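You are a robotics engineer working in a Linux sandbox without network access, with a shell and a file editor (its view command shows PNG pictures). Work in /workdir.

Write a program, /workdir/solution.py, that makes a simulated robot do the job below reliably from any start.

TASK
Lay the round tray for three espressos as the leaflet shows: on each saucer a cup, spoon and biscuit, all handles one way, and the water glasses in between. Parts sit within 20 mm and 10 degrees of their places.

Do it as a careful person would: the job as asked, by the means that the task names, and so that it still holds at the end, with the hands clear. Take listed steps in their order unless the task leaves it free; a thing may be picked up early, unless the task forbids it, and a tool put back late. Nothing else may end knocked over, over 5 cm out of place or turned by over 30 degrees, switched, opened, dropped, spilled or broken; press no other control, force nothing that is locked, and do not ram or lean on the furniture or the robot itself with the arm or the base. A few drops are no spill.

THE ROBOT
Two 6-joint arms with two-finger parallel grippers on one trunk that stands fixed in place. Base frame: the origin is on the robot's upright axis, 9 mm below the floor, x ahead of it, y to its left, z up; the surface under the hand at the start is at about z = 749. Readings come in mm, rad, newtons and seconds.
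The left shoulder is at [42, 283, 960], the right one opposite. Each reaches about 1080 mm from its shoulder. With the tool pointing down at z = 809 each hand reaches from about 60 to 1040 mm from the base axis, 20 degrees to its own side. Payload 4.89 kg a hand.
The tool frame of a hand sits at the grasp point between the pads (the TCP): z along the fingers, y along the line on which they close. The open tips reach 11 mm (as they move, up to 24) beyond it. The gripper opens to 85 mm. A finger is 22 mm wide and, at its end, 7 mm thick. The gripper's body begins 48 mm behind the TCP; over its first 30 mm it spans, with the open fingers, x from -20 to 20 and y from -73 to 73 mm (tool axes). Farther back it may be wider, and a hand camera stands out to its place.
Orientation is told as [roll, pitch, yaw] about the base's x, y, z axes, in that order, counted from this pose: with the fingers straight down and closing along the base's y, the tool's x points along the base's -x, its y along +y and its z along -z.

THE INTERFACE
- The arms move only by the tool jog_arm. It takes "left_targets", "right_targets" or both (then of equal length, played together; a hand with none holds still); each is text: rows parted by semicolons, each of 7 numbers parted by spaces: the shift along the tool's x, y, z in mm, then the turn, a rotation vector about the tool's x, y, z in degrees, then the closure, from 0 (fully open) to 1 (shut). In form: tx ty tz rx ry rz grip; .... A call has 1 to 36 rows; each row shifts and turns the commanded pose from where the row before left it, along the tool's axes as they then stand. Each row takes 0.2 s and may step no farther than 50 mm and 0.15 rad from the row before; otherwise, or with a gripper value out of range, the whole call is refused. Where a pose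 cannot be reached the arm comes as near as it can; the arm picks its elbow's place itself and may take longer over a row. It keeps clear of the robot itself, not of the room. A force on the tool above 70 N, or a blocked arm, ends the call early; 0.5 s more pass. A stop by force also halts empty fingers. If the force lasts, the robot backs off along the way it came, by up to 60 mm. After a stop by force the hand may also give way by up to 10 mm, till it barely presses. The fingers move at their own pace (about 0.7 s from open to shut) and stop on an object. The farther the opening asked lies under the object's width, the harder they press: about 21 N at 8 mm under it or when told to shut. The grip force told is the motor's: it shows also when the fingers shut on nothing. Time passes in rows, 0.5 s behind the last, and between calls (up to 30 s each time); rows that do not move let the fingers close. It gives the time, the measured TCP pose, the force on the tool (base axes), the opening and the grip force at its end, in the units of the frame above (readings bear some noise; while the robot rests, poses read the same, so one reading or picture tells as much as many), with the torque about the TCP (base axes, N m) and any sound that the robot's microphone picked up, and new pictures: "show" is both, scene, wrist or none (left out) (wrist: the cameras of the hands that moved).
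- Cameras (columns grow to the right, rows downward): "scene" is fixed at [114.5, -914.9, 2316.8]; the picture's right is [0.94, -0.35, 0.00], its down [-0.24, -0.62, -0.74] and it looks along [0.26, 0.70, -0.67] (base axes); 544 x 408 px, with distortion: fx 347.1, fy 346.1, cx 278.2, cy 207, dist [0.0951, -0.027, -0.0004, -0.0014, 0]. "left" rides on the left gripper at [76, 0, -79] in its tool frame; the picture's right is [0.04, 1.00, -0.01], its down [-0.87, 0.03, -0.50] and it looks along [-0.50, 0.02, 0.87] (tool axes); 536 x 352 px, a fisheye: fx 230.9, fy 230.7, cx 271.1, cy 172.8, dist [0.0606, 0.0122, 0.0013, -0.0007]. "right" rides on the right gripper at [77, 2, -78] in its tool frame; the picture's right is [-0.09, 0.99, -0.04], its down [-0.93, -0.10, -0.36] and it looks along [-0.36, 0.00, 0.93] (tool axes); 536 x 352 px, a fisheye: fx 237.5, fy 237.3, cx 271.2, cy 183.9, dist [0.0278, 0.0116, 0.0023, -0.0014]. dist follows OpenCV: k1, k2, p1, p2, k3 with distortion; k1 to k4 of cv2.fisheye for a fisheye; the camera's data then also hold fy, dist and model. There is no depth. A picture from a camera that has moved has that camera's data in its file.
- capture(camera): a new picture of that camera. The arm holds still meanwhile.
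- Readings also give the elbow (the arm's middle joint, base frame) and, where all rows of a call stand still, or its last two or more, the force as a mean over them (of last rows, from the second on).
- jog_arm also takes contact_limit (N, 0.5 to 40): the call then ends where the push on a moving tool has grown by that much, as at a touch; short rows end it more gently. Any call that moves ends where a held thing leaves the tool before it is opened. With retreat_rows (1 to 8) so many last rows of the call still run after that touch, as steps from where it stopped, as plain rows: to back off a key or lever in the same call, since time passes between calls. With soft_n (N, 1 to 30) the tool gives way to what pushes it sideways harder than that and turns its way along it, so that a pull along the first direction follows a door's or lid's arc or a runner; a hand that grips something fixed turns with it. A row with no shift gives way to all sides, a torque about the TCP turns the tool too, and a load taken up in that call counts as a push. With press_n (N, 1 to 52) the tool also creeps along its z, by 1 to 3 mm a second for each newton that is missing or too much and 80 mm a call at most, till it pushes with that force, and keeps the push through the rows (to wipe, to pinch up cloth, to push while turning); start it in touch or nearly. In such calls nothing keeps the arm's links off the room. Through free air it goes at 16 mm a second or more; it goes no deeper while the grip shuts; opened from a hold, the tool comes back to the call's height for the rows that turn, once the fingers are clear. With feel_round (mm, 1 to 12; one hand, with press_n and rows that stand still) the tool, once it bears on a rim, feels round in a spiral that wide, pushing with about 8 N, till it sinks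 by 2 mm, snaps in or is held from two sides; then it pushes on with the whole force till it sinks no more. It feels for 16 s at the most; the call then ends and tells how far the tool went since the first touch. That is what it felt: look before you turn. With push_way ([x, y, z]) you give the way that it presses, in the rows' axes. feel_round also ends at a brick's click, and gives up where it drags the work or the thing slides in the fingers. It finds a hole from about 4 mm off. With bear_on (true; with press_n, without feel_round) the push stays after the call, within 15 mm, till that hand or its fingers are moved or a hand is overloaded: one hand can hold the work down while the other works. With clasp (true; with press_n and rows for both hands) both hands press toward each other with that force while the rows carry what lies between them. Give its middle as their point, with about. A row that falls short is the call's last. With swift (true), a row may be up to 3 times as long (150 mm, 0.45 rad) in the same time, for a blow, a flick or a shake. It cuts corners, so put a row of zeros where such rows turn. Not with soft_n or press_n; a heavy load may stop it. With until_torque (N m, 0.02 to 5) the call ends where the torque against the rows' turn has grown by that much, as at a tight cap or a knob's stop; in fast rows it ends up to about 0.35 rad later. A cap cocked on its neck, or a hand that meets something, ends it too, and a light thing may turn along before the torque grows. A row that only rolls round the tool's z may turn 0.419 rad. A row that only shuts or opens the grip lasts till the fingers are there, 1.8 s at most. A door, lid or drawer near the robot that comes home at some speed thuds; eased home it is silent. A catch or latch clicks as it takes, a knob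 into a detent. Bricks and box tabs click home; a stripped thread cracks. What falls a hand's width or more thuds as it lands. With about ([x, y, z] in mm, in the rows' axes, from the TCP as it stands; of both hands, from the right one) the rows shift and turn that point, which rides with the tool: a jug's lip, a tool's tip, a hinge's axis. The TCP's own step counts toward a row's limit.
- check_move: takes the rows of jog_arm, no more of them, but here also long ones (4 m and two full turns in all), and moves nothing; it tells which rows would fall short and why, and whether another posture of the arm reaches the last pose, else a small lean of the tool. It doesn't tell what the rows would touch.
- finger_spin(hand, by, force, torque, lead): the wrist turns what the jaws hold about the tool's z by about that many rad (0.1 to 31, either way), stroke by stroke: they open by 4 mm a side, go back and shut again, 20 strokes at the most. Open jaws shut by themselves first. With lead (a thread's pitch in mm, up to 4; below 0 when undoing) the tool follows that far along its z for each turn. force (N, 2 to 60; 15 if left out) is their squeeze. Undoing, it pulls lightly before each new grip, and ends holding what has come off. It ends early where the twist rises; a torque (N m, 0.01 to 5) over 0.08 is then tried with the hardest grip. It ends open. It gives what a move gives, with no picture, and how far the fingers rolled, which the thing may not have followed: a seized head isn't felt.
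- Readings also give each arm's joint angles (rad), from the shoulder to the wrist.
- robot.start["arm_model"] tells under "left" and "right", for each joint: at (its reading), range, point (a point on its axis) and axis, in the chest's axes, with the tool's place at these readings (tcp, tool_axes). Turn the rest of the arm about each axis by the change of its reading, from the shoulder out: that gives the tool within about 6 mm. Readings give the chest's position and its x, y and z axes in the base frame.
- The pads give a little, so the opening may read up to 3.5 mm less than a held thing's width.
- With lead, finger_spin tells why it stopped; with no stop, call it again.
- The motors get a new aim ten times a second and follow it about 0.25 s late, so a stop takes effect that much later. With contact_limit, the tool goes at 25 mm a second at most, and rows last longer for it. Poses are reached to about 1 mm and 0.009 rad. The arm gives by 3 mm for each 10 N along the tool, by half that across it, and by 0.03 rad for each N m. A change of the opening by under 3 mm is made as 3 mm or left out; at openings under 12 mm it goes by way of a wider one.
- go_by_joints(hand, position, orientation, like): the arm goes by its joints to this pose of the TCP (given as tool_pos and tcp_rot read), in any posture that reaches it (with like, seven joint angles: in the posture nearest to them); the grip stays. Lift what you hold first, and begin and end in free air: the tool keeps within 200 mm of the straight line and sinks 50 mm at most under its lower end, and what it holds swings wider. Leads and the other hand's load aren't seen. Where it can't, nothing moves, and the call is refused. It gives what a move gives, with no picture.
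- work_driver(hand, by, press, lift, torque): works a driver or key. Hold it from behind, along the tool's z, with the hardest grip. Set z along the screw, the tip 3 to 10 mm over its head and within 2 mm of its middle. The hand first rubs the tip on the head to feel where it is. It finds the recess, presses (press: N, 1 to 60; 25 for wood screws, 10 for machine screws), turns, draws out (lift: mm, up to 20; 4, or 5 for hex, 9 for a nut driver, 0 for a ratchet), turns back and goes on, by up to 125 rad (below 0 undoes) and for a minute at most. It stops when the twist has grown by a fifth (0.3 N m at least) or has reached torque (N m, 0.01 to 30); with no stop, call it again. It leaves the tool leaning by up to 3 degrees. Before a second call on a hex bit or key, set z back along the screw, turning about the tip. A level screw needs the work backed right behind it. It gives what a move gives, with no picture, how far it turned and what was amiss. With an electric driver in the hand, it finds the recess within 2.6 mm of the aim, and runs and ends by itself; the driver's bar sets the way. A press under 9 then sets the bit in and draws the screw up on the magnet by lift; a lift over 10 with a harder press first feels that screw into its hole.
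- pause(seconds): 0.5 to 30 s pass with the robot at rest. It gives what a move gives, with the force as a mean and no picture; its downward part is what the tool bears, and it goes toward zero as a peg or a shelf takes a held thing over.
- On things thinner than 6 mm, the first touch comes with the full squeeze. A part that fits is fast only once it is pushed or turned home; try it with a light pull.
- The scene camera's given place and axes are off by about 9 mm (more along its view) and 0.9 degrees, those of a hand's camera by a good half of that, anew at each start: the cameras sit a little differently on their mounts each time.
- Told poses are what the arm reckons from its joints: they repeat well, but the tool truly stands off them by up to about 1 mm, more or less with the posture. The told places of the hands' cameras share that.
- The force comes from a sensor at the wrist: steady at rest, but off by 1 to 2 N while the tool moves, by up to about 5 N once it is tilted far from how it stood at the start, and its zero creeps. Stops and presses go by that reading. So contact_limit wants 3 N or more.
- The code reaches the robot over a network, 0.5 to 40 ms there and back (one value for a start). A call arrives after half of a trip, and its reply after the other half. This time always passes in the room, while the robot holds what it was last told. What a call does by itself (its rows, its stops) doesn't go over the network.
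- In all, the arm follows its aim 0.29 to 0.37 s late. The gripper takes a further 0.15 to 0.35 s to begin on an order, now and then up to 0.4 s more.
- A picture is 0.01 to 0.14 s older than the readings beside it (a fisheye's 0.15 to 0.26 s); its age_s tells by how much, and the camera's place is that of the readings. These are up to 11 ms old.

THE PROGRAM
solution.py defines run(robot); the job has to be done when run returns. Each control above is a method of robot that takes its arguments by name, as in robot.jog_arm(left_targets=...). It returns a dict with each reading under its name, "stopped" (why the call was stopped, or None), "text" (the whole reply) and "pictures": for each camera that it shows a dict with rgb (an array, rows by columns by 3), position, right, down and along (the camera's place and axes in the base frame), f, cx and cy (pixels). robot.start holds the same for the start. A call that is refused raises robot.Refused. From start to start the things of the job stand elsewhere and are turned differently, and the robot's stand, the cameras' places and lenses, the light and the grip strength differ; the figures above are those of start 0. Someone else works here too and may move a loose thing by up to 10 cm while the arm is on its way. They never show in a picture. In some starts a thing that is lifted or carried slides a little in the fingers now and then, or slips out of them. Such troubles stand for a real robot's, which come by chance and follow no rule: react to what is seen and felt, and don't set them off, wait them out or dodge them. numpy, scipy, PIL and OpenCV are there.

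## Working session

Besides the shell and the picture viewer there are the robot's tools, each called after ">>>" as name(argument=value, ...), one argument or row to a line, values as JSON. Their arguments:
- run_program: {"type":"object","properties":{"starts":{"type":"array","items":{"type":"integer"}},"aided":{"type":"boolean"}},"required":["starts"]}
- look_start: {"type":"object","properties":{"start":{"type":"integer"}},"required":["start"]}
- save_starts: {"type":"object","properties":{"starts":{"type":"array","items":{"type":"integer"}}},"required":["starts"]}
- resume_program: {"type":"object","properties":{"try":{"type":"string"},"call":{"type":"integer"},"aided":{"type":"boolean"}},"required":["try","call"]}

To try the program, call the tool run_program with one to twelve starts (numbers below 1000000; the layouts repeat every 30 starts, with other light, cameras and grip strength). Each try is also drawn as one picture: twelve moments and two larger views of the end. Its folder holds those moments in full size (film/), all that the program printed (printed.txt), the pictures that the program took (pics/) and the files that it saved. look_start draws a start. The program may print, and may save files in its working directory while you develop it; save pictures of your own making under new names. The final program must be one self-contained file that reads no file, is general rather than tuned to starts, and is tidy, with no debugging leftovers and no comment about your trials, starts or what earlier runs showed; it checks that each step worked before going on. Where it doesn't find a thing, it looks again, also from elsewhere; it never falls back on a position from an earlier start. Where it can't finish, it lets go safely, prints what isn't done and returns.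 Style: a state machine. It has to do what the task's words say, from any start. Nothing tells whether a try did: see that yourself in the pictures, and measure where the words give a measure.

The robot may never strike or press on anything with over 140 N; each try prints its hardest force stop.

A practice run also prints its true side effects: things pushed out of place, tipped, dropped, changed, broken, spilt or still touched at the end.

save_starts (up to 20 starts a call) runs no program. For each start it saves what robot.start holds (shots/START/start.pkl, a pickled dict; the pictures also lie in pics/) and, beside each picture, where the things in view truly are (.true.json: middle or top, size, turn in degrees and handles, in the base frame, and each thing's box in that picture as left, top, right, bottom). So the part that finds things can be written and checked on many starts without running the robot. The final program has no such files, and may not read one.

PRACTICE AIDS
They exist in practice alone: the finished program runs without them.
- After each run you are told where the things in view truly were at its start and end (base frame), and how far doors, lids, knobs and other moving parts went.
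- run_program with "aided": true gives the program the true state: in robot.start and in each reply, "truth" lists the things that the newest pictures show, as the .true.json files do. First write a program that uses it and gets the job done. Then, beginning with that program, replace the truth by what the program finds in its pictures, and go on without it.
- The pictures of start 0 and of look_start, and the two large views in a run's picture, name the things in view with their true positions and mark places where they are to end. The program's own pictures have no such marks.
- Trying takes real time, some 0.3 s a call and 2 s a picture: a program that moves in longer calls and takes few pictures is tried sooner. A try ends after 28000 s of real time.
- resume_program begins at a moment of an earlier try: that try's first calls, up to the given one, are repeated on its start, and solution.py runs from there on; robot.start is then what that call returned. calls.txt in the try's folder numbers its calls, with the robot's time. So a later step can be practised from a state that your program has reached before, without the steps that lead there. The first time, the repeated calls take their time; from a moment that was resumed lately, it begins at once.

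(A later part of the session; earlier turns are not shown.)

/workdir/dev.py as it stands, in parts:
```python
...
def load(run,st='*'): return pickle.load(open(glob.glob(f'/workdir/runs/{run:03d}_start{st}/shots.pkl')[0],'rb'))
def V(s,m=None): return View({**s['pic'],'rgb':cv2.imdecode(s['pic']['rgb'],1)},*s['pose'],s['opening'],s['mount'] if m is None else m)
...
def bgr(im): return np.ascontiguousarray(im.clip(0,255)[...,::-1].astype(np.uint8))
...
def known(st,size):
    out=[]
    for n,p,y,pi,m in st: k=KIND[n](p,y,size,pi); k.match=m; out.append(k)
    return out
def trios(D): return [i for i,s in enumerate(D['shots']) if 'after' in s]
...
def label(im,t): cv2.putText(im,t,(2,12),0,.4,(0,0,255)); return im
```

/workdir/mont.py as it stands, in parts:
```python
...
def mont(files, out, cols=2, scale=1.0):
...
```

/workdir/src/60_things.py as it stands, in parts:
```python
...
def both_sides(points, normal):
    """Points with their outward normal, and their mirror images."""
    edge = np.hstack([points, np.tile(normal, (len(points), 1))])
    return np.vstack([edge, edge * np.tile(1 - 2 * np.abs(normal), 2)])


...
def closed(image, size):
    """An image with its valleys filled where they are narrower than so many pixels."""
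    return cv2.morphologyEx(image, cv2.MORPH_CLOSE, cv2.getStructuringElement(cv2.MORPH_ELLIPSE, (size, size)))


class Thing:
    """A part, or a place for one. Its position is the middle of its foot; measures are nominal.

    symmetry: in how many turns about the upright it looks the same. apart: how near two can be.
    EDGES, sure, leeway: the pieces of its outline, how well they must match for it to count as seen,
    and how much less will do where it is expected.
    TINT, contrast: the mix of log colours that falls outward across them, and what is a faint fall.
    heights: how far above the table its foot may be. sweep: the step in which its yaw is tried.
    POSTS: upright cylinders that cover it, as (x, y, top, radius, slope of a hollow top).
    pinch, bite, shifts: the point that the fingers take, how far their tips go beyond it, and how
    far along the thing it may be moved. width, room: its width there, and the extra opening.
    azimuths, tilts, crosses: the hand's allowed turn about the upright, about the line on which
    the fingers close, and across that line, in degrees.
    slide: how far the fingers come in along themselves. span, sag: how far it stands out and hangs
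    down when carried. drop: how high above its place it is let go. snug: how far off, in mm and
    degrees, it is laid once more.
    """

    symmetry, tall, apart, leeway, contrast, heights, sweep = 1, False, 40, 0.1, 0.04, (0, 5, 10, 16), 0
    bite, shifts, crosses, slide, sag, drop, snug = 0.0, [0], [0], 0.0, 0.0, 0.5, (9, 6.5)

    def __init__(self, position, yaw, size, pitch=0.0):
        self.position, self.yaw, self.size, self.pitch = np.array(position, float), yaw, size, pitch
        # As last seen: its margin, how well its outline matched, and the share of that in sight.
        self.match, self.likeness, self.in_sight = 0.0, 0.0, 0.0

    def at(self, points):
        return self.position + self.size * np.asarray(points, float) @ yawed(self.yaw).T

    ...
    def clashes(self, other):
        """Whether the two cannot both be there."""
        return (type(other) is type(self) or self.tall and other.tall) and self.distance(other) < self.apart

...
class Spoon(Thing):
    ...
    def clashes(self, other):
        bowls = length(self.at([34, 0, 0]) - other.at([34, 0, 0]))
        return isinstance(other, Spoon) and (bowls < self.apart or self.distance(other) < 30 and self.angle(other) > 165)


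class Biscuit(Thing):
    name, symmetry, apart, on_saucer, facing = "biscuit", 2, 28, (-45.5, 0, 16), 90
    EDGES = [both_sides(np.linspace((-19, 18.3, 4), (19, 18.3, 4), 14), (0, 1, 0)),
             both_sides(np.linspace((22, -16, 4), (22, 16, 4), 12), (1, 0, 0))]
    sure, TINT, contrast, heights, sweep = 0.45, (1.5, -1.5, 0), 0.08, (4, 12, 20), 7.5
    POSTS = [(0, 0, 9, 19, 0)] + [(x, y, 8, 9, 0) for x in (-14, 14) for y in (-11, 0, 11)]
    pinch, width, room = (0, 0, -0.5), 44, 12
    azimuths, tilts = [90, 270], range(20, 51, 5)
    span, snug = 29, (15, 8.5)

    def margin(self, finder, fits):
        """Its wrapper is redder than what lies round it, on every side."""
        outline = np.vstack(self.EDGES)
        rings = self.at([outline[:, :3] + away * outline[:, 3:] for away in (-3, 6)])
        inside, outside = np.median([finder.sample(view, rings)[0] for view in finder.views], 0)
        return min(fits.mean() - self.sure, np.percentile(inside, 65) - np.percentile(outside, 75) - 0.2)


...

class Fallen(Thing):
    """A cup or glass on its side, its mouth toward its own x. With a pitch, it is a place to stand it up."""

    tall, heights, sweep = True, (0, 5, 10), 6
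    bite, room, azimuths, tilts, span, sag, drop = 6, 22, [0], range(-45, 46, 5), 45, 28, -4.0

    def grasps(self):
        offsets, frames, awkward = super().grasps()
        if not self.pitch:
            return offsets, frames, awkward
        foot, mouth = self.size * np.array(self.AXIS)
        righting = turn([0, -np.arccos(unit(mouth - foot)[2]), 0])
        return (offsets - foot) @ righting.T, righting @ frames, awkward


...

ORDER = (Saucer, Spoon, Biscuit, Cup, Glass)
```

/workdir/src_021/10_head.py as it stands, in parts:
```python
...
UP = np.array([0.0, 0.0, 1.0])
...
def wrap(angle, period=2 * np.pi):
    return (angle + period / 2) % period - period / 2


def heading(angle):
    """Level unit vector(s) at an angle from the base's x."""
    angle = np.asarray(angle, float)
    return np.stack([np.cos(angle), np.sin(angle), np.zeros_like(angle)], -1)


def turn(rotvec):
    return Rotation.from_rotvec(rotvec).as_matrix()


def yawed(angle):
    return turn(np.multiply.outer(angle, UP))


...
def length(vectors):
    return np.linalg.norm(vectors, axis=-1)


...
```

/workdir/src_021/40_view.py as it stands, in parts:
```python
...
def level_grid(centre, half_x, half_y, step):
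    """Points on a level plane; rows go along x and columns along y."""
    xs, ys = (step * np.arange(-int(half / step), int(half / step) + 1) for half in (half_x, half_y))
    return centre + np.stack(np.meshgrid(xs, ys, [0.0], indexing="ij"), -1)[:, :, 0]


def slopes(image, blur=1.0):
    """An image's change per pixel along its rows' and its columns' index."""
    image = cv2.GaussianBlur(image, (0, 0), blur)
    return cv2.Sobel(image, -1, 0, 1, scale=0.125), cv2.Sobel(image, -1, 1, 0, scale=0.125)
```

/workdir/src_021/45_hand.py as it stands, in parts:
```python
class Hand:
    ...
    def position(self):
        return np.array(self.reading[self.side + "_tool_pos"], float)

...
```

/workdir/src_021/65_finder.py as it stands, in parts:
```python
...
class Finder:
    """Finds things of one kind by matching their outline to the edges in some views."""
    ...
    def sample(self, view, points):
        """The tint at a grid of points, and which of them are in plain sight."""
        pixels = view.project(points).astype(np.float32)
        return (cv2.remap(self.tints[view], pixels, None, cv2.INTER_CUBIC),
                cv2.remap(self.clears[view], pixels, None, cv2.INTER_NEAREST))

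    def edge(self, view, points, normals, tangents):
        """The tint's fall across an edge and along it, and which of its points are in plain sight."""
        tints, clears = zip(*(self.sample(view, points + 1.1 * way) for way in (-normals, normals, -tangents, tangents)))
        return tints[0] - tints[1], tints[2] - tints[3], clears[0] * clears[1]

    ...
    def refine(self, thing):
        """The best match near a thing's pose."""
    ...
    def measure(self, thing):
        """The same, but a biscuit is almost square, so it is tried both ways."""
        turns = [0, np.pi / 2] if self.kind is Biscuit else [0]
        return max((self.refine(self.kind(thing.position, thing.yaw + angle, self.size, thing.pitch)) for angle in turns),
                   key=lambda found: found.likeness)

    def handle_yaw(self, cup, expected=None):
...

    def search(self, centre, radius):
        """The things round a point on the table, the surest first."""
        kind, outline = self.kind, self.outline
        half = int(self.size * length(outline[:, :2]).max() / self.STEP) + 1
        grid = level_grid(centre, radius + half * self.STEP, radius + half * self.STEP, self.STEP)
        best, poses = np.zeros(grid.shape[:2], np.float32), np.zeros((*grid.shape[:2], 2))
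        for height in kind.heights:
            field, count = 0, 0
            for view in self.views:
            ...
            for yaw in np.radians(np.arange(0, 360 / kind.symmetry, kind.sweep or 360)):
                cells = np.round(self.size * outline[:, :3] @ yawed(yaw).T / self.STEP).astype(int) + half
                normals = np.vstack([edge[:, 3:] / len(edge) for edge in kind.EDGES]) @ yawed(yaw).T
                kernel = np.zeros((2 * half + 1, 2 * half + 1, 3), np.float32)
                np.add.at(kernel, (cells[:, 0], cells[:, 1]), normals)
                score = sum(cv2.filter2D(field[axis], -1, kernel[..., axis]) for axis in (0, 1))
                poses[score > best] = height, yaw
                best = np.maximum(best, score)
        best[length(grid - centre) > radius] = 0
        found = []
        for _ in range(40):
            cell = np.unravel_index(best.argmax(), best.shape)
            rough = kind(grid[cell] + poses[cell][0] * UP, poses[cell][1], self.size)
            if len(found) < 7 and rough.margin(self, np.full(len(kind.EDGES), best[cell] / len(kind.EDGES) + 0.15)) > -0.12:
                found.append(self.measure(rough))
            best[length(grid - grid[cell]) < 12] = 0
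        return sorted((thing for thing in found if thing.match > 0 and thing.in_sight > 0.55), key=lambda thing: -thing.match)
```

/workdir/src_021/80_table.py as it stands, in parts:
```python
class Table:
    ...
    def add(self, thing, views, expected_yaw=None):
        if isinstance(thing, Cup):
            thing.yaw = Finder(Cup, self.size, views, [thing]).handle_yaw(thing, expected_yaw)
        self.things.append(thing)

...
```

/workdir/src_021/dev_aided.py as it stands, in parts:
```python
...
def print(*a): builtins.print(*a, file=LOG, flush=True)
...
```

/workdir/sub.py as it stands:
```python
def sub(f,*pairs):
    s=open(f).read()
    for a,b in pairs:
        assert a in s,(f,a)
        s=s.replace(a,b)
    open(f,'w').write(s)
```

View /workdir/v/a.png

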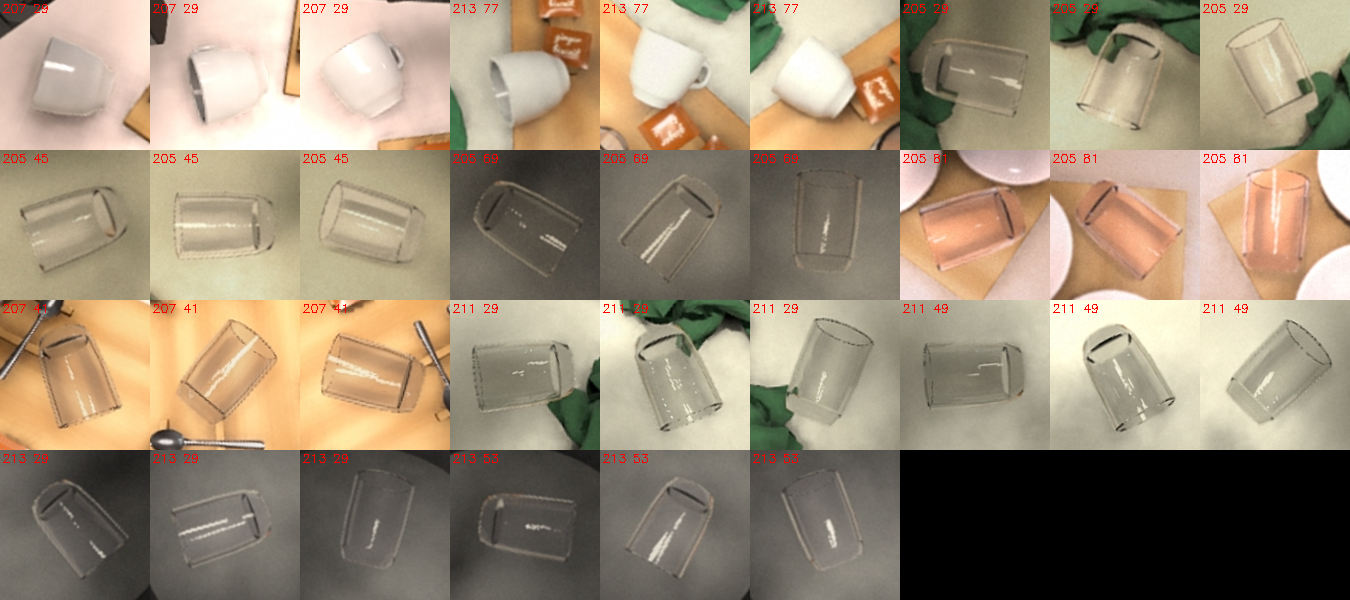

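```bash
cd /workdir && python - <<'EOF'
from sub import sub
s=open('src/60_things.py').read()
a=s.index('class Fallen(Thing):'); b=s.index('ORDER = (Saucer')
s=s[:a]+'''def lying_outline(heights, radii, foot, tipping):
    """The sides, the mouth and the base of a round vessel on its side, each a little outside its edge."""
    levels, spokes = np.linspace(1, heights[-1] - 2, 20), heading(np.pi + np.linspace(-1, 1, 14))
    side = foot + np.column_stack([0 * levels, np.interp(levels, heights, radii) + 1.5, levels]) @ tipping.T
    ends = [np.hstack([foot + (radii[end] * spokes + (heights[end] + 1.5 * way) * UP) @ tipping.T, np.tile([way, 0, 0], (14, 1))])
            for end, way in ((-1, 1), (0, -1))]
    return [both_sides(side, (0, 1, 0)), *ends]


class Fallen(Thing):
    """A cup or glass on its side, its mouth toward its own x; with a pitch, a place to stand it up.

    FOOT, TIPPING: where the middle of its base has come to, and how it is turned from upright.
    """

    tall, apart, contrast, heights, sweep, rivals = True, 45, 0.15, (1, 9), 8, [0, 180]
    bite, room, azimuths, tilts, span, sag, drop = 6, 22, [0], range(-45, 46, 5), 45, 28, -4.0

    @classmethod
    def tint(cls, rgb):
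        """It may have the colour of what it lies on: take how strong the edges are."""
        strength = length(np.hypot(*slopes(np.log(rgb + 12), 0.7)))
        return closed(np.tanh(strength / (0.02 + 2 * np.median(strength))), 7)

    def grasps(self):
        offsets, frames, awkward = super().grasps()
        if self.pitch:
            return (offsets - self.size * np.array(self.FOOT)) @ self.TIPPING, self.TIPPING.T @ frames, awkward
        return offsets, frames, awkward


class FallenCup(Fallen):
    name, upright, FOOT, TIPPING = "fallen cup", Cup, (-27, 0, 22), turn([0, np.radians(78), 0])
    EDGES, sure = lying_outline([0, 7, 18, 35, 55], [17, 21, 25, 28, 29], FOOT, TIPPING), 0.3
    POSTS = [(-14, 0, 52, 27, 0), (14, 0, 62, 31, 0), (8, 0, 15, 44, 0)]
    pinch, width = (0, 0, 28), 56


class FallenGlass(Fallen):
    name, upright, FOOT, TIPPING = "fallen glass", Glass, (-37, 0, 24.5), turn([0, np.radians(88), 0])
    EDGES, sure = lying_outline([0, 13, 74], [20, 24.7, 27], FOOT, TIPPING), 0.3
    POSTS = [(-22, 0, 50, 26, 0), (0, 0, 52, 26, 0), (22, 0, 54, 30, 0)]
    pinch, width = (-3, 0, 25.5), 51


'''+s[b:]
open('src/60_things.py','w').write(s)
sub('src/60_things.py',("contrast, heights, sweep = 1, False, 40, 0.1, 0.04, (0, 5, 10, 16), 0","contrast, heights, sweep, rivals = 1, False, 40, 0.1, 0.04, (0, 5, 10, 16), 0, [0]"),
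("heights, sweep = 0.45, (1.5, -1.5, 0), 0.08, (4, 12, 20), 7.5","heights, sweep, rivals = 0.45, (1.5, -1.5, 0), 0.08, (4, 12, 20), 7.5, [0, 90]"),
("sweep: the step in which its yaw is tried.\n","sweep: the step in which its yaw is tried.\n    rivals: the turns in which it looks almost the same.\n"))
sub('src/65_finder.py',
('''        """The same, but a biscuit is almost square, so it is tried both ways."""
        turns = [0, np.pi / 2] if self.kind is Biscuit else [0]
        return max((self.refine(self.kind(thing.position, thing.yaw + angle, self.size, thing.pitch)) for angle in turns),
                   key=lambda found: found.likeness)
''','''        """The same, trying each of the turns in which it looks almost alike."""
        rivals = [self.kind(thing.position, thing.yaw + angle, self.size, thing.pitch) for angle in np.radians(thing.rivals)]
        return max(map(self.refine, rivals), key=lambda found: found.likeness)
'''))
s=open('src/65_finder.py').read()
a=s.index('    def search(self'); b=s.index('        best[length(grid - centre) > radius] = 0')
s=s[:a]+'''    def falls(self, grid):
        """The way in which the tint falls at the points of a level grid, as a mean over the views."""
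        field, count = 0, 0
        for view in self.views:
            tint, clear = self.sample(view, grid)
            slope = np.array(slopes(tint, 0.6))
            field, count = field - slope * clear / (np.hypot(*slope) + 0.5 * self.kind.contrast), count + clear
        return field / np.maximum(count, 0.6 * len(self.views))

    def search(self, centre, radius):
        """The things round a point on the table, the surest first."""
        kind, points = self.kind, self.size * self.outline[:, :3]
        half = int(length(points[:, :2]).max() / self.STEP) + 1
        grid = level_grid(centre, radius + half * self.STEP, radius + half * self.STEP, self.STEP)
        best, poses = np.zeros(grid.shape[:2], np.float32), np.zeros((*grid.shape[:2], 2))
        levels = (points[:, 2] - points[:, 2].min()) // 13
        layers = [levels == level for level in np.unique(levels)]
        for height in kind.heights:
            fields = [self.falls(grid + (height + points[layer, 2].mean()) * UP) for layer in layers]
            for yaw in np.radians(np.arange(0, 360 / kind.symmetry, kind.sweep or 360)):
                cells = np.round(points @ yawed(yaw).T / self.STEP).astype(int) + half
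                normals, score = np.vstack([edge[:, 3:] / len(edge) for edge in kind.EDGES]) @ yawed(yaw).T, 0
                for layer, field in zip(layers, fields):
                    kernel = np.zeros((2 * half + 1, 2 * half + 1, 3), np.float32)
                    np.add.at(kernel, (cells[layer, 0], cells[layer, 1]), normals[layer])
                    score = score + sum(cv2.filter2D(field[axis], -1, kernel[..., axis]) for axis in (0, 1))
                poses[score > best] = height, yaw
                best = np.maximum(best, score)
'''+s[b:]
open('src/65_finder.py','w').write(s)
EOF
cat > t31.py <<'EOF'
from t15 import *
L=pickle.load(open('v/L.pkl','rb'))
def margin(self,finder,fits): self.parts=fits; return fits.mean()-self.sure
if 'margin' not in vars(Fallen): Fallen.margin=margin
NEG=[]
for st in range(209,217):
    D=load(21,st); S=D['shots']
    for i in trios(D)[2:42:10]: NEG.append((st,i,S[i:i+3],D['tray'],'none',S[i]['target'],0,None))
def job(a):
    (st,i,ss,tray,name,p,yaw,T),K=a; r=np.random.default_rng(i)
    c=np.append((T['centre'] if T else p)[:2]+r.normal(0,15,2),tray[0][2]); kn=[k for k in known(ss[0]['after'],tray[2]) if k.tall] if not T else []
    F=Finder(K,tray[2],[V(s) for s in ss]); got=[]; m=F.measure; F.measure=lambda t:(got.append(m(t)),got[-1])[1]; F.search(c,130); out=[]; hit=0
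    for k in sorted(got,key=lambda k:-k.match):
        if k.in_sight<.55 or any(k.clashes(o) for o in kn): continue
        kn.append(k); d=(k.position-T['centre'])@yawed(k.yaw) if T else np.ones(3)*99
        lab='F' if length(d[:2])>45 else 'T' if K.name==name else 'X'; hit+=lab=='T'
        out.append((lab,st,i,k.likeness,*k.parts,*d[:2],k.position[2]-p[2],np.degrees(wrap(k.yaw-yaw)),k.yaw,*k.position))
    if K.name==name and not hit: out.append(('M',st,i,*np.zeros(9),*p))
    return out
def show(rs):
    ims=[]
    for r in rs:
        it=[x for x in L+NEG if x[:2]==r[1:3] and (r[0]=='F' or x[7])][-1]; g=level_grid(np.zeros(3),50,70,.9)[...,[1,0,2]]@yawed(r[-4]).T+r[-3:]+27*UP
        ims.append(label(bgr(V(it[2][0]).sample(g)[0]),r[0]+' '.join(f'{100*x:.0f}' for x in r[3:7])))
    mont(ims,'v/a.png',9)
if __name__=='__main__':
  SH=[]
  for K in (FallenGlass,FallenCup):
    with Pool(2) as p: R=sum(p.map(job,[(l,K) for l in [l for l in L if K is FallenGlass or 'cup' in l[4]]+NEG]),[])
    print(K.name,Counter(r[0] for r in R)); T=sorted([r for r in R if r[0] in'TM'],key=lambda r:r[3]); F=sorted([r for r in R if r[0]=='F'],key=lambda r:-r[3])
    A=np.array([r[3:11] for r in T]); print('T min/med/max',A.min(0),np.median(A,0),A.max(0),A[:6,0],sep='\n  '); print(np.array([r[3:7] for r in F[:5]])); SH+=T[:4]+F[:5]
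  show(SH)
EOF
time python t31.py
```

```text
fallen glass Counter({'F': 137, 'T': 26, 'X': 2})
T min/med/max
  [   0.28    0.08    0.13    0.1    -1.7    -5.11   -1.79 -162.19]
  [ 0.45  0.51  0.46  0.48  0.57 -0.13  2.81 -0.01]
  [ 0.63  0.69  0.67  0.69  2.34  2.04  8.36 13.07]
  [0.28 0.33 0.34 0.36 0.36 0.37]
[[0.45 0.36 0.31 0.69]
 [0.35 0.27 0.3  0.46]
 [0.34 0.13 0.25 0.62]
 [0.33 0.16 0.17 0.66]
 [0.33 0.47 0.52 0.  ]]
fallen cup Counter({'F': 98, 'T': 2})
T min/med/max
  [   0.25    0.14    0.01    0.33   -1.08   -8.24   -0.86 -140.23]
  [  0.25   0.18   0.14   0.43  21.36  -1.61   0.21 -95.46]
  [  0.25   0.21   0.27   0.54  43.8    5.01   1.28 -50.7 ]
  [0.25 0.25]
[[0.44 0.21 0.61 0.5 ]
 [0.38 0.24 0.49 0.4 ]
 [0.36 0.05 0.31 0.74]
 [0.36 0.1  0.48 0.49]
 [0.34 0.1  0.44 0.48]]
real	2m8.570s
user	3m54.056s
sys	0m1.214s
```

View /workdir/v/a.png

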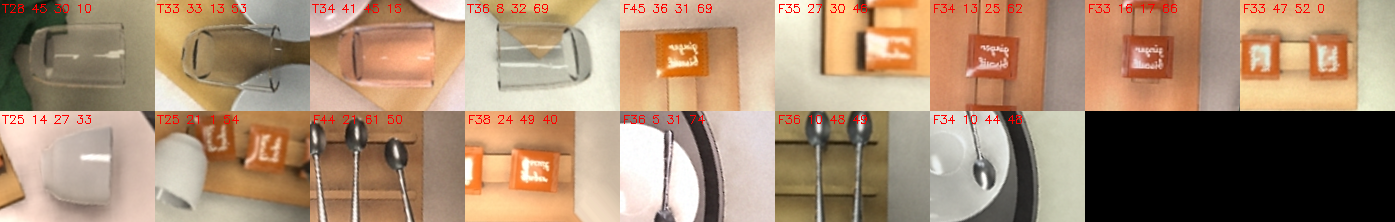

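```bash
cd /workdir && wc -l src/*.py && cat src/10_head.py src/20_arm.py src/30_gripper.py
```

```text
   60 src/10_head.py
   75 src/20_arm.py
   26 src/30_gripper.py
   63 src/40_view.py
  115 src/45_hand.py
   93 src/50_tray.py
  238 src/60_things.py
  120 src/65_finder.py
  107 src/70_plan.py
  141 src/80_table.py
  268 src/90_job.py
   60 src/dev_aided.py
   30 src/dev_drop.py
   26 src/dev_exp.py
   42 src/dev_lay.py
   90 src/dev_log.py
   14 src/dev_redo.py
   70 src/dev_survey.py
 1638 total
from collections import Counter, namedtuple

import cv2
import numpy as np
from scipy.optimize import least_squares
from scipy.spatial.transform import Rotation

UP = np.array([0.0, 0.0, 1.0])
TOOL_DOWN = np.diag([-1.0, 1.0, -1.0])
FULL_OPENING, SQUEEZE = 85.0, 9.0

# The tray at its nominal size; heights count from the table.
TRAY_RADIUS, TRAY_FLOOR, TRAY_RIM = 175.0, 5.0, 23.5
BOARD_TOP = 10.0
HOVER = 135.0
COVERS = 3


class Trouble(Exception):
    """A step did not go as planned."""


def wrap(angle, period=2 * np.pi):
    return (angle + period / 2) % period - period / 2


def heading(angle):
    """Level unit vector(s) at an angle from the base's x."""
    angle = np.asarray(angle, float)
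    return np.stack([np.cos(angle), np.sin(angle), np.zeros_like(angle)], -1)


def turn(rotvec):
    return Rotation.from_rotvec(rotvec).as_matrix()


def yawed(angle):
    return turn(np.multiply.outer(angle, UP))


def rotvec_of(matrix):
    return Rotation.from_matrix(matrix).as_rotvec()


def length(vectors):
    return np.linalg.norm(vectors, axis=-1)


def unit(vectors):
    return vectors / length(vectors)[..., None]


def dot(a, b):
    return np.sum(a * b, -1)


def combinations(*ranges):
    return [axis.ravel() for axis in np.meshgrid(*ranges, indexing="ij")]


class Arm:
    """Closed-form kinematics of one arm with its elbow up, worked out as for the right one."""

    ROLL_LIMIT = 2.9

    def __init__(self, model, chest):
        points = np.array(model["point"]) + chest
        self.base = points[0]
        self.mirror = np.array([1.0, -np.sign(self.base[1]), 1.0])
        across = np.array(model["axis"][1])
        offsets = (points - self.base) @ across
        flat = points - np.outer(offsets, across)
        self.upper = length(flat[3] - flat[1])
        self.fore = length(flat[4] - flat[3])
        self.offset = abs(offsets[5])
        self.wrist = abs((points[6] - points[5]) @ model["axis"][5])
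        self.tool = abs((model["tcp"] + chest - points[5]) @ model["axis"][6])

    def solve(self, position, axes):
        """For tool poses: reach to spare, the last joint's angle, the way out and the links' ends."""
        base = self.base * self.mirror
        x, z = axes[..., 0] * self.mirror, axes[..., 2] * self.mirror
        centre = position * self.mirror - self.tool * z
        away = centre - base
        pan = np.arctan2(away[..., 1], away[..., 0]) - np.arcsin(self.offset / length(away[..., :2]))
        out, across = heading(pan), heading(pan + np.pi / 2)
        link = unit(np.cross(z, across))
        knuckle = centre - self.wrist * link
        cuff = knuckle - self.offset * across
        span = length(cuff - base)
        lift = np.arccos(np.clip((self.upper ** 2 + span ** 2 - self.fore ** 2) / (2 * self.upper * span), -1, 1))
        rise = np.arcsin((cuff - base)[..., 2] / span) + lift
        elbow = base + self.upper * (out * np.cos(rise)[..., None] + UP * np.sin(rise)[..., None])
        roll = np.arctan2(dot(x, np.cross(link, z)), -dot(x, link))
        joints = np.stack([elbow, cuff, knuckle, centre], -2) * self.mirror
        return self.upper + self.fore - span, roll, out * self.mirror, joints

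    def reaches(self, position, axes, spare=4.0):
        slack, roll, _, _ = self.solve(position, axes)
        return (slack >= spare) & (np.abs(roll) <= self.ROLL_LIMIT)

    def drawn_in(self, position, axes, spare=6.0):
        """The position, moved toward the shoulder as far as it takes to reach it."""
        for _ in range(6):
            slack, _, out, _ = self.solve(position, axes)
            position = position - out * np.maximum(spare - slack, 0)[..., None]
        return position

    def route(self, start, goal, level, count):
        """Poses from start to goal within the joints' ranges; with level, a load does not tilt."""
        share = np.linspace(0, 1, count)[:, None]
        leans, spins = [], []
        for _, axes in (start, goal):
            normal = np.cross(-UP, axes[:, 2])
            lean = normal * np.arccos(np.clip(-axes[2, 2], -1, 1)) / max(length(normal), 1e-9)
            leans.append(lean)
            spins.append(rotvec_of(turn(-lean) @ axes @ TOOL_DOWN)[2])
        best = None
        for whole in (0, -2 * np.pi, 2 * np.pi):
            sweep = wrap(spins[1] - spins[0]) + whole
            swept = yawed(share[:, 0] * sweep)
            if level:
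                lean = np.einsum("nij,nj->ni", swept, leans[0] + share * (yawed(-sweep) @ leans[1] - leans[0]))
            else:
                lean = leans[0] + share * (leans[1] - leans[0])
            axes = turn(lean) @ swept @ yawed(spins[0]) @ TOOL_DOWN
            positions = start[0] + share * (goal[0] - start[0])
            slack = self.solve(positions, axes)[0]
            positions = self.drawn_in(positions, axes, np.minimum(slack[0] + share[:, 0] * (slack[-1] - slack[0]), 20))
            jump = np.abs(np.diff(self.solve(positions, axes)[1])).max()
            if best is None or jump < best[0]:
                best = jump, positions, axes
        return best[1:]


def tip_depth(opening):
    """How far the finger tips stand out beyond the TCP."""
    return np.sqrt(57.5 ** 2 - (opening / 2 - 5.7) ** 2) - 33.4


def gripper_parts(opening):
    """Points on the surface of each convex part of the gripper, in the tool's frame."""
    y, z = opening / 2, tip_depth(opening)
    crank_y, crank_z = 56 + 0.09 * opening, -64 - 0.28 * opening
    outlines = [
        (11, [(y, z), (y + 7.5, z), (y + 11.5, z - 14), (y + 15, z - 38), (y, z - 38)]),
        (14, [(y + 2, z - 38), (y + 15, z - 38), (y + 31, z - 46), (y + 31, z - 58), (y + 2, z - 50)]),
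        (20, [(y + 3, z - 39), (y + 14, z - 42), (y + 14, z - 50), (20, -82), (8, -73)]),
        (14, [(y + 20, z - 48), (y + 31, z - 47), (crank_y + 7, crank_z + 7), (crank_y + 7, crank_z - 7), (30, -88)]),
        (38, [(0, -64), (38, -72), (42, -145), (0, -145)]),
    ]
    parts = []
    for half_width, corners in outlines:
        corners = np.array(corners)
        edge = np.concatenate([np.linspace(a, b, int(length(b - a) / (0.6 * half_width)) + 1, endpoint=False)
                               for a, b in zip(corners, np.roll(corners, -1, 0))])
        part = np.concatenate([np.insert(edge, 0, x, 1) for x in (-half_width, 0, half_width)])
        parts += [part, part * [1, -1, 1]]
    return parts
```

```bash
cd /workdir && cat src/40_view.py src/45_hand.py src/50_tray.py
```

```text
class View:
    """A picture of a hand's camera, with the geometry that ties it to the base frame."""

    WIDEST = np.radians(59)

    def __init__(self, picture, tool_position, tool_axes, opening, mount):
        self.rgb = picture["rgb"].astype(np.float32)
        self.focal = np.array([picture["f"], picture["fy"]])
        self.middle = np.array([picture["cx"], picture["cy"]])
        self.bend = np.append(np.array(picture["dist"])[3::-1], 1.0)
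        told_axes = np.stack([picture["right"], picture["down"], picture["along"]], 1)
        self.told = np.array(picture["position"], float), turn(rotvec_of(told_axes))
        self.remount(mount)
        hidden = np.zeros(self.rgb.shape[:2], np.uint8)
        for part in gripper_parts(opening):
            pixels = self.project(tool_position + part @ tool_axes.T)
            cv2.fillConvexPoly(hidden, cv2.convexHull(pixels.astype(np.int32)), 1)
        hidden = cv2.dilate(hidden, cv2.getStructuringElement(cv2.MORPH_ELLIPSE, (13, 13)))
        rows, columns = np.indices(hidden.shape)
        off_axis = length((np.stack([columns, rows], -1) - self.middle) / self.focal)
        in_lens = off_axis < self.WIDEST * np.polyval(self.bend, self.WIDEST ** 2)
        clear = (in_lens & (hidden == 0))[3:-3, 3:-3]
        self.clear = np.pad(clear, 3).astype(np.float32)

    def remount(self, mount):
        """Correct the told place by a shift and a turn, both in the camera's own axes."""
        position, axes = self.told
        self.position = position + axes @ mount[:3]
        self.axes = axes @ turn(mount[3:])

    def project(self, points):
        local = (points - self.position) @ self.axes
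        radius = np.hypot(local[..., 0], local[..., 1]) + 1e-9
        angle = np.minimum(np.arctan2(radius, local[..., 2]), 1.5)
        scale = angle * np.polyval(self.bend, angle ** 2) / radius
        return local[..., :2] * scale[..., None] * self.focal + self.middle

    def cast(self, pixels, height):
        """Where the rays through these pixels meet a level plane."""
        flat = (pixels - self.middle) / self.focal
        radius = angle = length(flat) + 1e-9
        for _ in range(10):
            angle = radius / np.polyval(self.bend, angle ** 2)
        rays = np.column_stack([flat * (np.sin(angle) / radius)[:, None], np.cos(angle)]) @ self.axes.T
        return self.position + rays * ((height - self.position[2]) / rays[:, 2])[:, None]

    def sample(self, points):
        """The colours at a grid of points, and which of them are in plain sight."""
        pixels = self.project(points).astype(np.float32)
        colours = cv2.remap(self.rgb, pixels, None, cv2.INTER_CUBIC, borderMode=cv2.BORDER_REPLICATE)
        return np.maximum(colours, 0), cv2.remap(self.clear, pixels, None, cv2.INTER_NEAREST)


def level_grid(centre, half_x, half_y, step):
    """Points on a level plane; rows go along x and columns along y."""
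    xs, ys = (step * np.arange(-int(half / step), int(half / step) + 1) for half in (half_x, half_y))
    return centre + np.stack(np.meshgrid(xs, ys, [0.0], indexing="ij"), -1)[:, :, 0]


def slopes(image, blur=1.0):
    """An image's change per pixel along its rows' and its columns' index."""
    image = cv2.GaussianBlur(image, (0, 0), blur)
    return cv2.Sobel(image, -1, 0, 1, scale=0.125), cv2.Sobel(image, -1, 1, 0, scale=0.125)


class Hand:
    """One arm with its gripper and its camera."""

    def __init__(self, robot, side):
        self.robot, self.side, self.reading = robot, side, robot.start
        self.arm = Arm(robot.start["arm_model"][side], np.array(robot.start["chest position"]))
        self.opening = FULL_OPENING
        self.mount = np.zeros(6)
        self.eye = (np.array(robot.start["pictures"][side]["position"]) - self.position) @ self.axes
        self.home = self.arm.base * [1, 1.9, 1] + [400, 0, 130]

    @property
    def position(self):
        return np.array(self.reading[self.side + "_tool_pos"], float)

    @property
    def axes(self):
        return Rotation.from_euler("xyz", self.reading[self.side + "_tcp_rot"]).as_matrix() @ TOOL_DOWN

    @property
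    def width(self):
        return self.reading[self.side + "_gripper_width"]

    @property
    def holds(self):
        return self.width > self.opening + 1.5 and self.reading[self.side + "_gripper_force"] > 5

    def jog(self, steps, **options):
        """Play steps of shift and turn; tells why they were stopped, if so."""
        closure = 1 - self.opening / FULL_OPENING
        for first in range(0, len(steps), 36):
            rows = "; ".join(" ".join(f"{value:.4f}" for value in (*step, closure)) for step in steps[first:first + 36])
            self.reading = self.robot.jog_arm(**{self.side + "_targets": rows}, **options)
            if self.reading["stopped"]:
                break
        return self.reading["stopped"]

    def steps_to(self, position, axes, pace, level):
        """Steps to a pose that start and end gently; pace is the share of the top speed."""
        positions, frames = self.arm.route((self.position, self.axes), (position, axes), level, 800)
        effort = np.maximum(length(np.diff(positions, axis=0)) / 46,
                            length(rotvec_of(frames[1:] @ frames[:-1].transpose(0, 2, 1))) / 0.135)
        effort = np.append(0, np.cumsum(effort + 1e-9)) / pace
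        count = int(np.ceil(effort[-1])) + 2
        speeds = np.minimum(np.minimum(np.arange(count) + 1, count - np.arange(count)), 3)
        marks = np.append(0, np.cumsum(speeds)) * effort[-1] / speeds.sum()
        stops = np.round(np.interp(marks, effort, np.arange(len(effort)))).astype(int)
        return [[*(positions[b] - positions[a]) @ frames[a], *np.degrees(rotvec_of(frames[a].T @ frames[b]))]
                for a, b in zip(stops, stops[1:])]

    def move(self, position, axes, pace=1.0, level=False):
        """Go through free air."""
        stopped = self.jog(self.steps_to(position, axes, pace, level) + [np.zeros(6)])
        if stopped or length(self.position - position) > 12:
            raise Trouble(f"the {self.side} hand did not arrive: {stopped or 'out of reach'}")

    def feel(self, position, axes, force=4.0):
        """Go slowly until something is touched; tells how much of the way is left."""
        self.jog(self.steps_to(position, axes, 0.08, True), contact_limit=force)
        return length(self.position - position)

    def grip(self, opening):
        self.opening = float(np.clip(opening, 0, FULL_OPENING))
        self.jog(np.zeros((2, 6)))

    def touch(self, point):
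        """The height of the surface near a point, felt with the shut fingers."""
        self.opening, spot = 0.0, point + tip_depth(0) * UP
        self.move(spot + 35 * UP, TOOL_DOWN)
        short = self.feel(spot - 12 * UP, TOOL_DOWN, 3)
        height = self.position[2] - tip_depth(0)
        self.move(self.arm.drawn_in(spot + HOVER * UP, TOOL_DOWN), TOOL_DOWN)
        if short < 2:
            raise Trouble("the tray's floor was not felt")
        return height

    def park(self):
        if length(self.position - self.home) > 20:
            self.move(self.home, TOOL_DOWN)

    def view(self):
        picture = self.robot.capture(camera=self.side)["pictures"][self.side]
        return View(picture, self.position, self.axes, min(self.width, FULL_OPENING), self.mount)

    def look(self, target, distance, lean=(0, 0), roll=None, aside=0.0):
        """View a point from above, along a line that leans forward and to the left as nearly as asked."""
        leans = np.radians(np.arange(-45, 46, 5))
        forward, left, spin = combinations(leans, leans, np.radians(np.arange(0, 360, 15)))
        sight = turn(np.stack([left, -forward, 0 * spin], -1))
        axes = sight @ yawed(spin) @ turn([0, 0.28, 0]) @ turn([aside, 0, 0]) @ TOOL_DOWN
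        positions = target + distance * sight[:, :, 2] - axes @ self.eye
        rolls = self.arm.solve(positions, axes)[1]
        if roll is None:
            cost = 0.04 * np.abs(rolls - self.arm.solve(self.position, self.axes)[1])
        else:
            cost = 0.3 * np.abs(rolls - roll)
        cost += np.hypot(forward - lean[0], 3 * (left - lean[1]))
        cost[~self.arm.reaches(positions, axes, 15) | (positions[:, 2] < target[2] + 90)] = np.inf
        best = cost.argmin()
        if np.isinf(cost[best]):
            raise Trouble(f"the {self.side} hand cannot look there")
        self.opening = FULL_OPENING
        self.move(positions[best], axes[best])
        return self.view()

    def bulk(self, positions, axes, opening):
        """Middles and radii of balls that cover the gripper, the camera and the wrist in these poses."""
        gripper = np.concatenate(gripper_parts(opening))
        local = np.concatenate([gripper, [self.eye + [5, 0, -15], [0, 0, -170], [0, 0, -205]]])
        elbow, cuff, knuckle, centre = np.moveaxis(self.arm.solve(positions, axes)[3], -2, 0)
        wrist = np.stack([0.8 * cuff + 0.2 * elbow, cuff, knuckle, centre], -2)
        middles = np.concatenate([positions[:, None] + local @ axes.transpose(0, 2, 1), wrist], 1)
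        return middles, np.concatenate([np.zeros(len(gripper)), [32, 45, 45, 55, 70, 70, 70]])
# Views of the tray's rim: distance, lean forward and inward, the wrist's roll, and a glance aside.
RIM_VIEWS = [(330, 0.1, 0, 2.6, 0), (320, 0.1, 0.26, 1.3, -0.35), (320, 0.1, -0.17, 1.3, 0.35),
             (460, 0.1, 0, 0, 0), (300, 0.35, 0, -1.4, 0), (210, 0, -0.17, -1.4, 0)]


def dark_disc(view, around):
    """The middle and the radius of the large dark disc near a point, or None."""
    step = 4.0
    grid = level_grid(around, 400, 600, step)
    colours, clear = view.sample(grid)
    along_x, along_y = slopes(np.log(colours.mean(-1) + 10))
    weight = clear / (np.hypot(along_x, along_y) + 0.03)
    best, found = 0.4, None
    for radius in np.arange(0.82, 1.19, 0.015) * TRAY_RADIUS:
        offsets = level_grid(np.zeros(3), radius + 10, radius + 10, step)
        ring = np.exp(-0.5 * ((length(offsets) - radius) / (0.6 * step)) ** 2)
        ring = (offsets * (ring / ring.sum() / radius)[..., None]).astype(np.float32)
        score = sum(cv2.filter2D(slope * weight, -1, ring[..., axis], borderType=cv2.BORDER_CONSTANT)
                    for axis, slope in enumerate((along_x, along_y)))
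        if score.max() > best:
            best, found = score.max(), (grid.reshape(-1, 3)[score.argmax()], radius)
    return found


def robust_fit(misfit, values, expected, spread, noise):
    """Values that make the misfit small, sparing outliers and keeping near those expected."""
    for _ in range(8):
        errors = misfit(values)
        change = np.stack([misfit(values + step) - errors for step in 1e-3 * np.diag(spread)], 1) / 1e-3
        scale = max(noise, 1.5 * np.median(np.abs(errors)))
        weighted = change.T / (scale ** 2 + errors ** 2)
        values = values - spread * np.linalg.solve(weighted @ change + np.eye(len(values)),
                                                   weighted @ errors + (values - expected) / spread)
    return values, np.abs(misfit(values))


def rim_pixels(view, centre, radius, window):
    """Pixels on the tray's outline, where the camera looks out over its rim."""
    spokes = heading(np.linspace(0, 2 * np.pi, 120, endpoint=False))
    radii = radius + np.arange(-window - 4, window + 4, 0.25)
    colours, clear = view.sample(centre + spokes[:, None] * radii[:, None])
    rise = np.gradient(cv2.GaussianBlur(colours.mean(-1), (25, 1), 4), axis=1)[:, 16:-16]
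    best, strength = rise.argmax(1), rise.max(1)
    points = centre + spokes * radii[best + 16, None]
    good = clear.all(1) & (best > 0) & (best < rise.shape[1] - 1) & (dot(points - view.position, spokes) > 0)
    if good.any():
        good &= strength > 0.45 * np.percentile(strength[good], 75)
    return view.project(points)[good]


def calibrate(views, centre, radius, height_spread):
    """Fit the camera's mount and the tray's rim to views of the rim from several sides."""
    values = expected = np.concatenate([np.zeros(6), centre, [radius, 0.0]])
    spread = np.array([4, 4, 10, 0.008, 0.008, 0.008, 30, 30, height_spread, 20, 0.15])

    def misfit(values):
        errors = []
        for view, pixels in zip(views, edges):
            view.remount(values[:6])
            points = view.cast(pixels, values[8])
            pixel_size = length(points - view.position) / view.focal[0]
            errors.append((length(points - values[6:9]) - values[9]) / pixel_size - values[10])
        return np.concatenate(errors)

    for window in (30, 10, 5):
        edges = [rim_pixels(view, values[6:9], values[9], window) for view in views]
        if sum(len(pixels) > 30 for pixels in edges) < len(views) - 1:
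            raise Trouble("the tray's rim is not in sight")
        values, errors = robust_fit(misfit, values, expected, spread, 0.3)
    if np.median(errors) > 1.0:
        raise Trouble("the views of the tray disagree")
    return values[:6], values[6:9], values[9]


def table_heading(views, tray_foot):
    """The angle from the base's x to the table's depth, from the table's front edge."""
    step = 2.0
    grid = level_grid(tray_foot - [220, 0, 0], 300, 420, step)
    angles = np.radians(np.arange(-40, 40, 0.2))
    total = np.zeros(len(angles))
    for view in views:
        colours, clear = view.sample(grid)
        along_x, along_y = slopes(np.log(colours.mean(-1) + 10))
        size = np.hypot(along_x, along_y)
        edge = (clear > 0) & (size > 0.015)
        points, ways = (grid - tray_foot)[edge], np.arctan2(along_y, along_x)[edge]
        weights = np.sqrt(size[edge])
        for index, angle in enumerate(angles):
            depth = -points @ heading(angle)
            fits = (np.abs(wrap(ways - angle)) < 0.15) & (depth > 0.5 * TRAY_RADIUS)
            lines = np.bincount((depth[fits] / step).astype(int), weights[fits], minlength=3)
            total[index] += np.convolve(lines, [1, 2, 1]).max()
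    return angles[total.argmax()]
```

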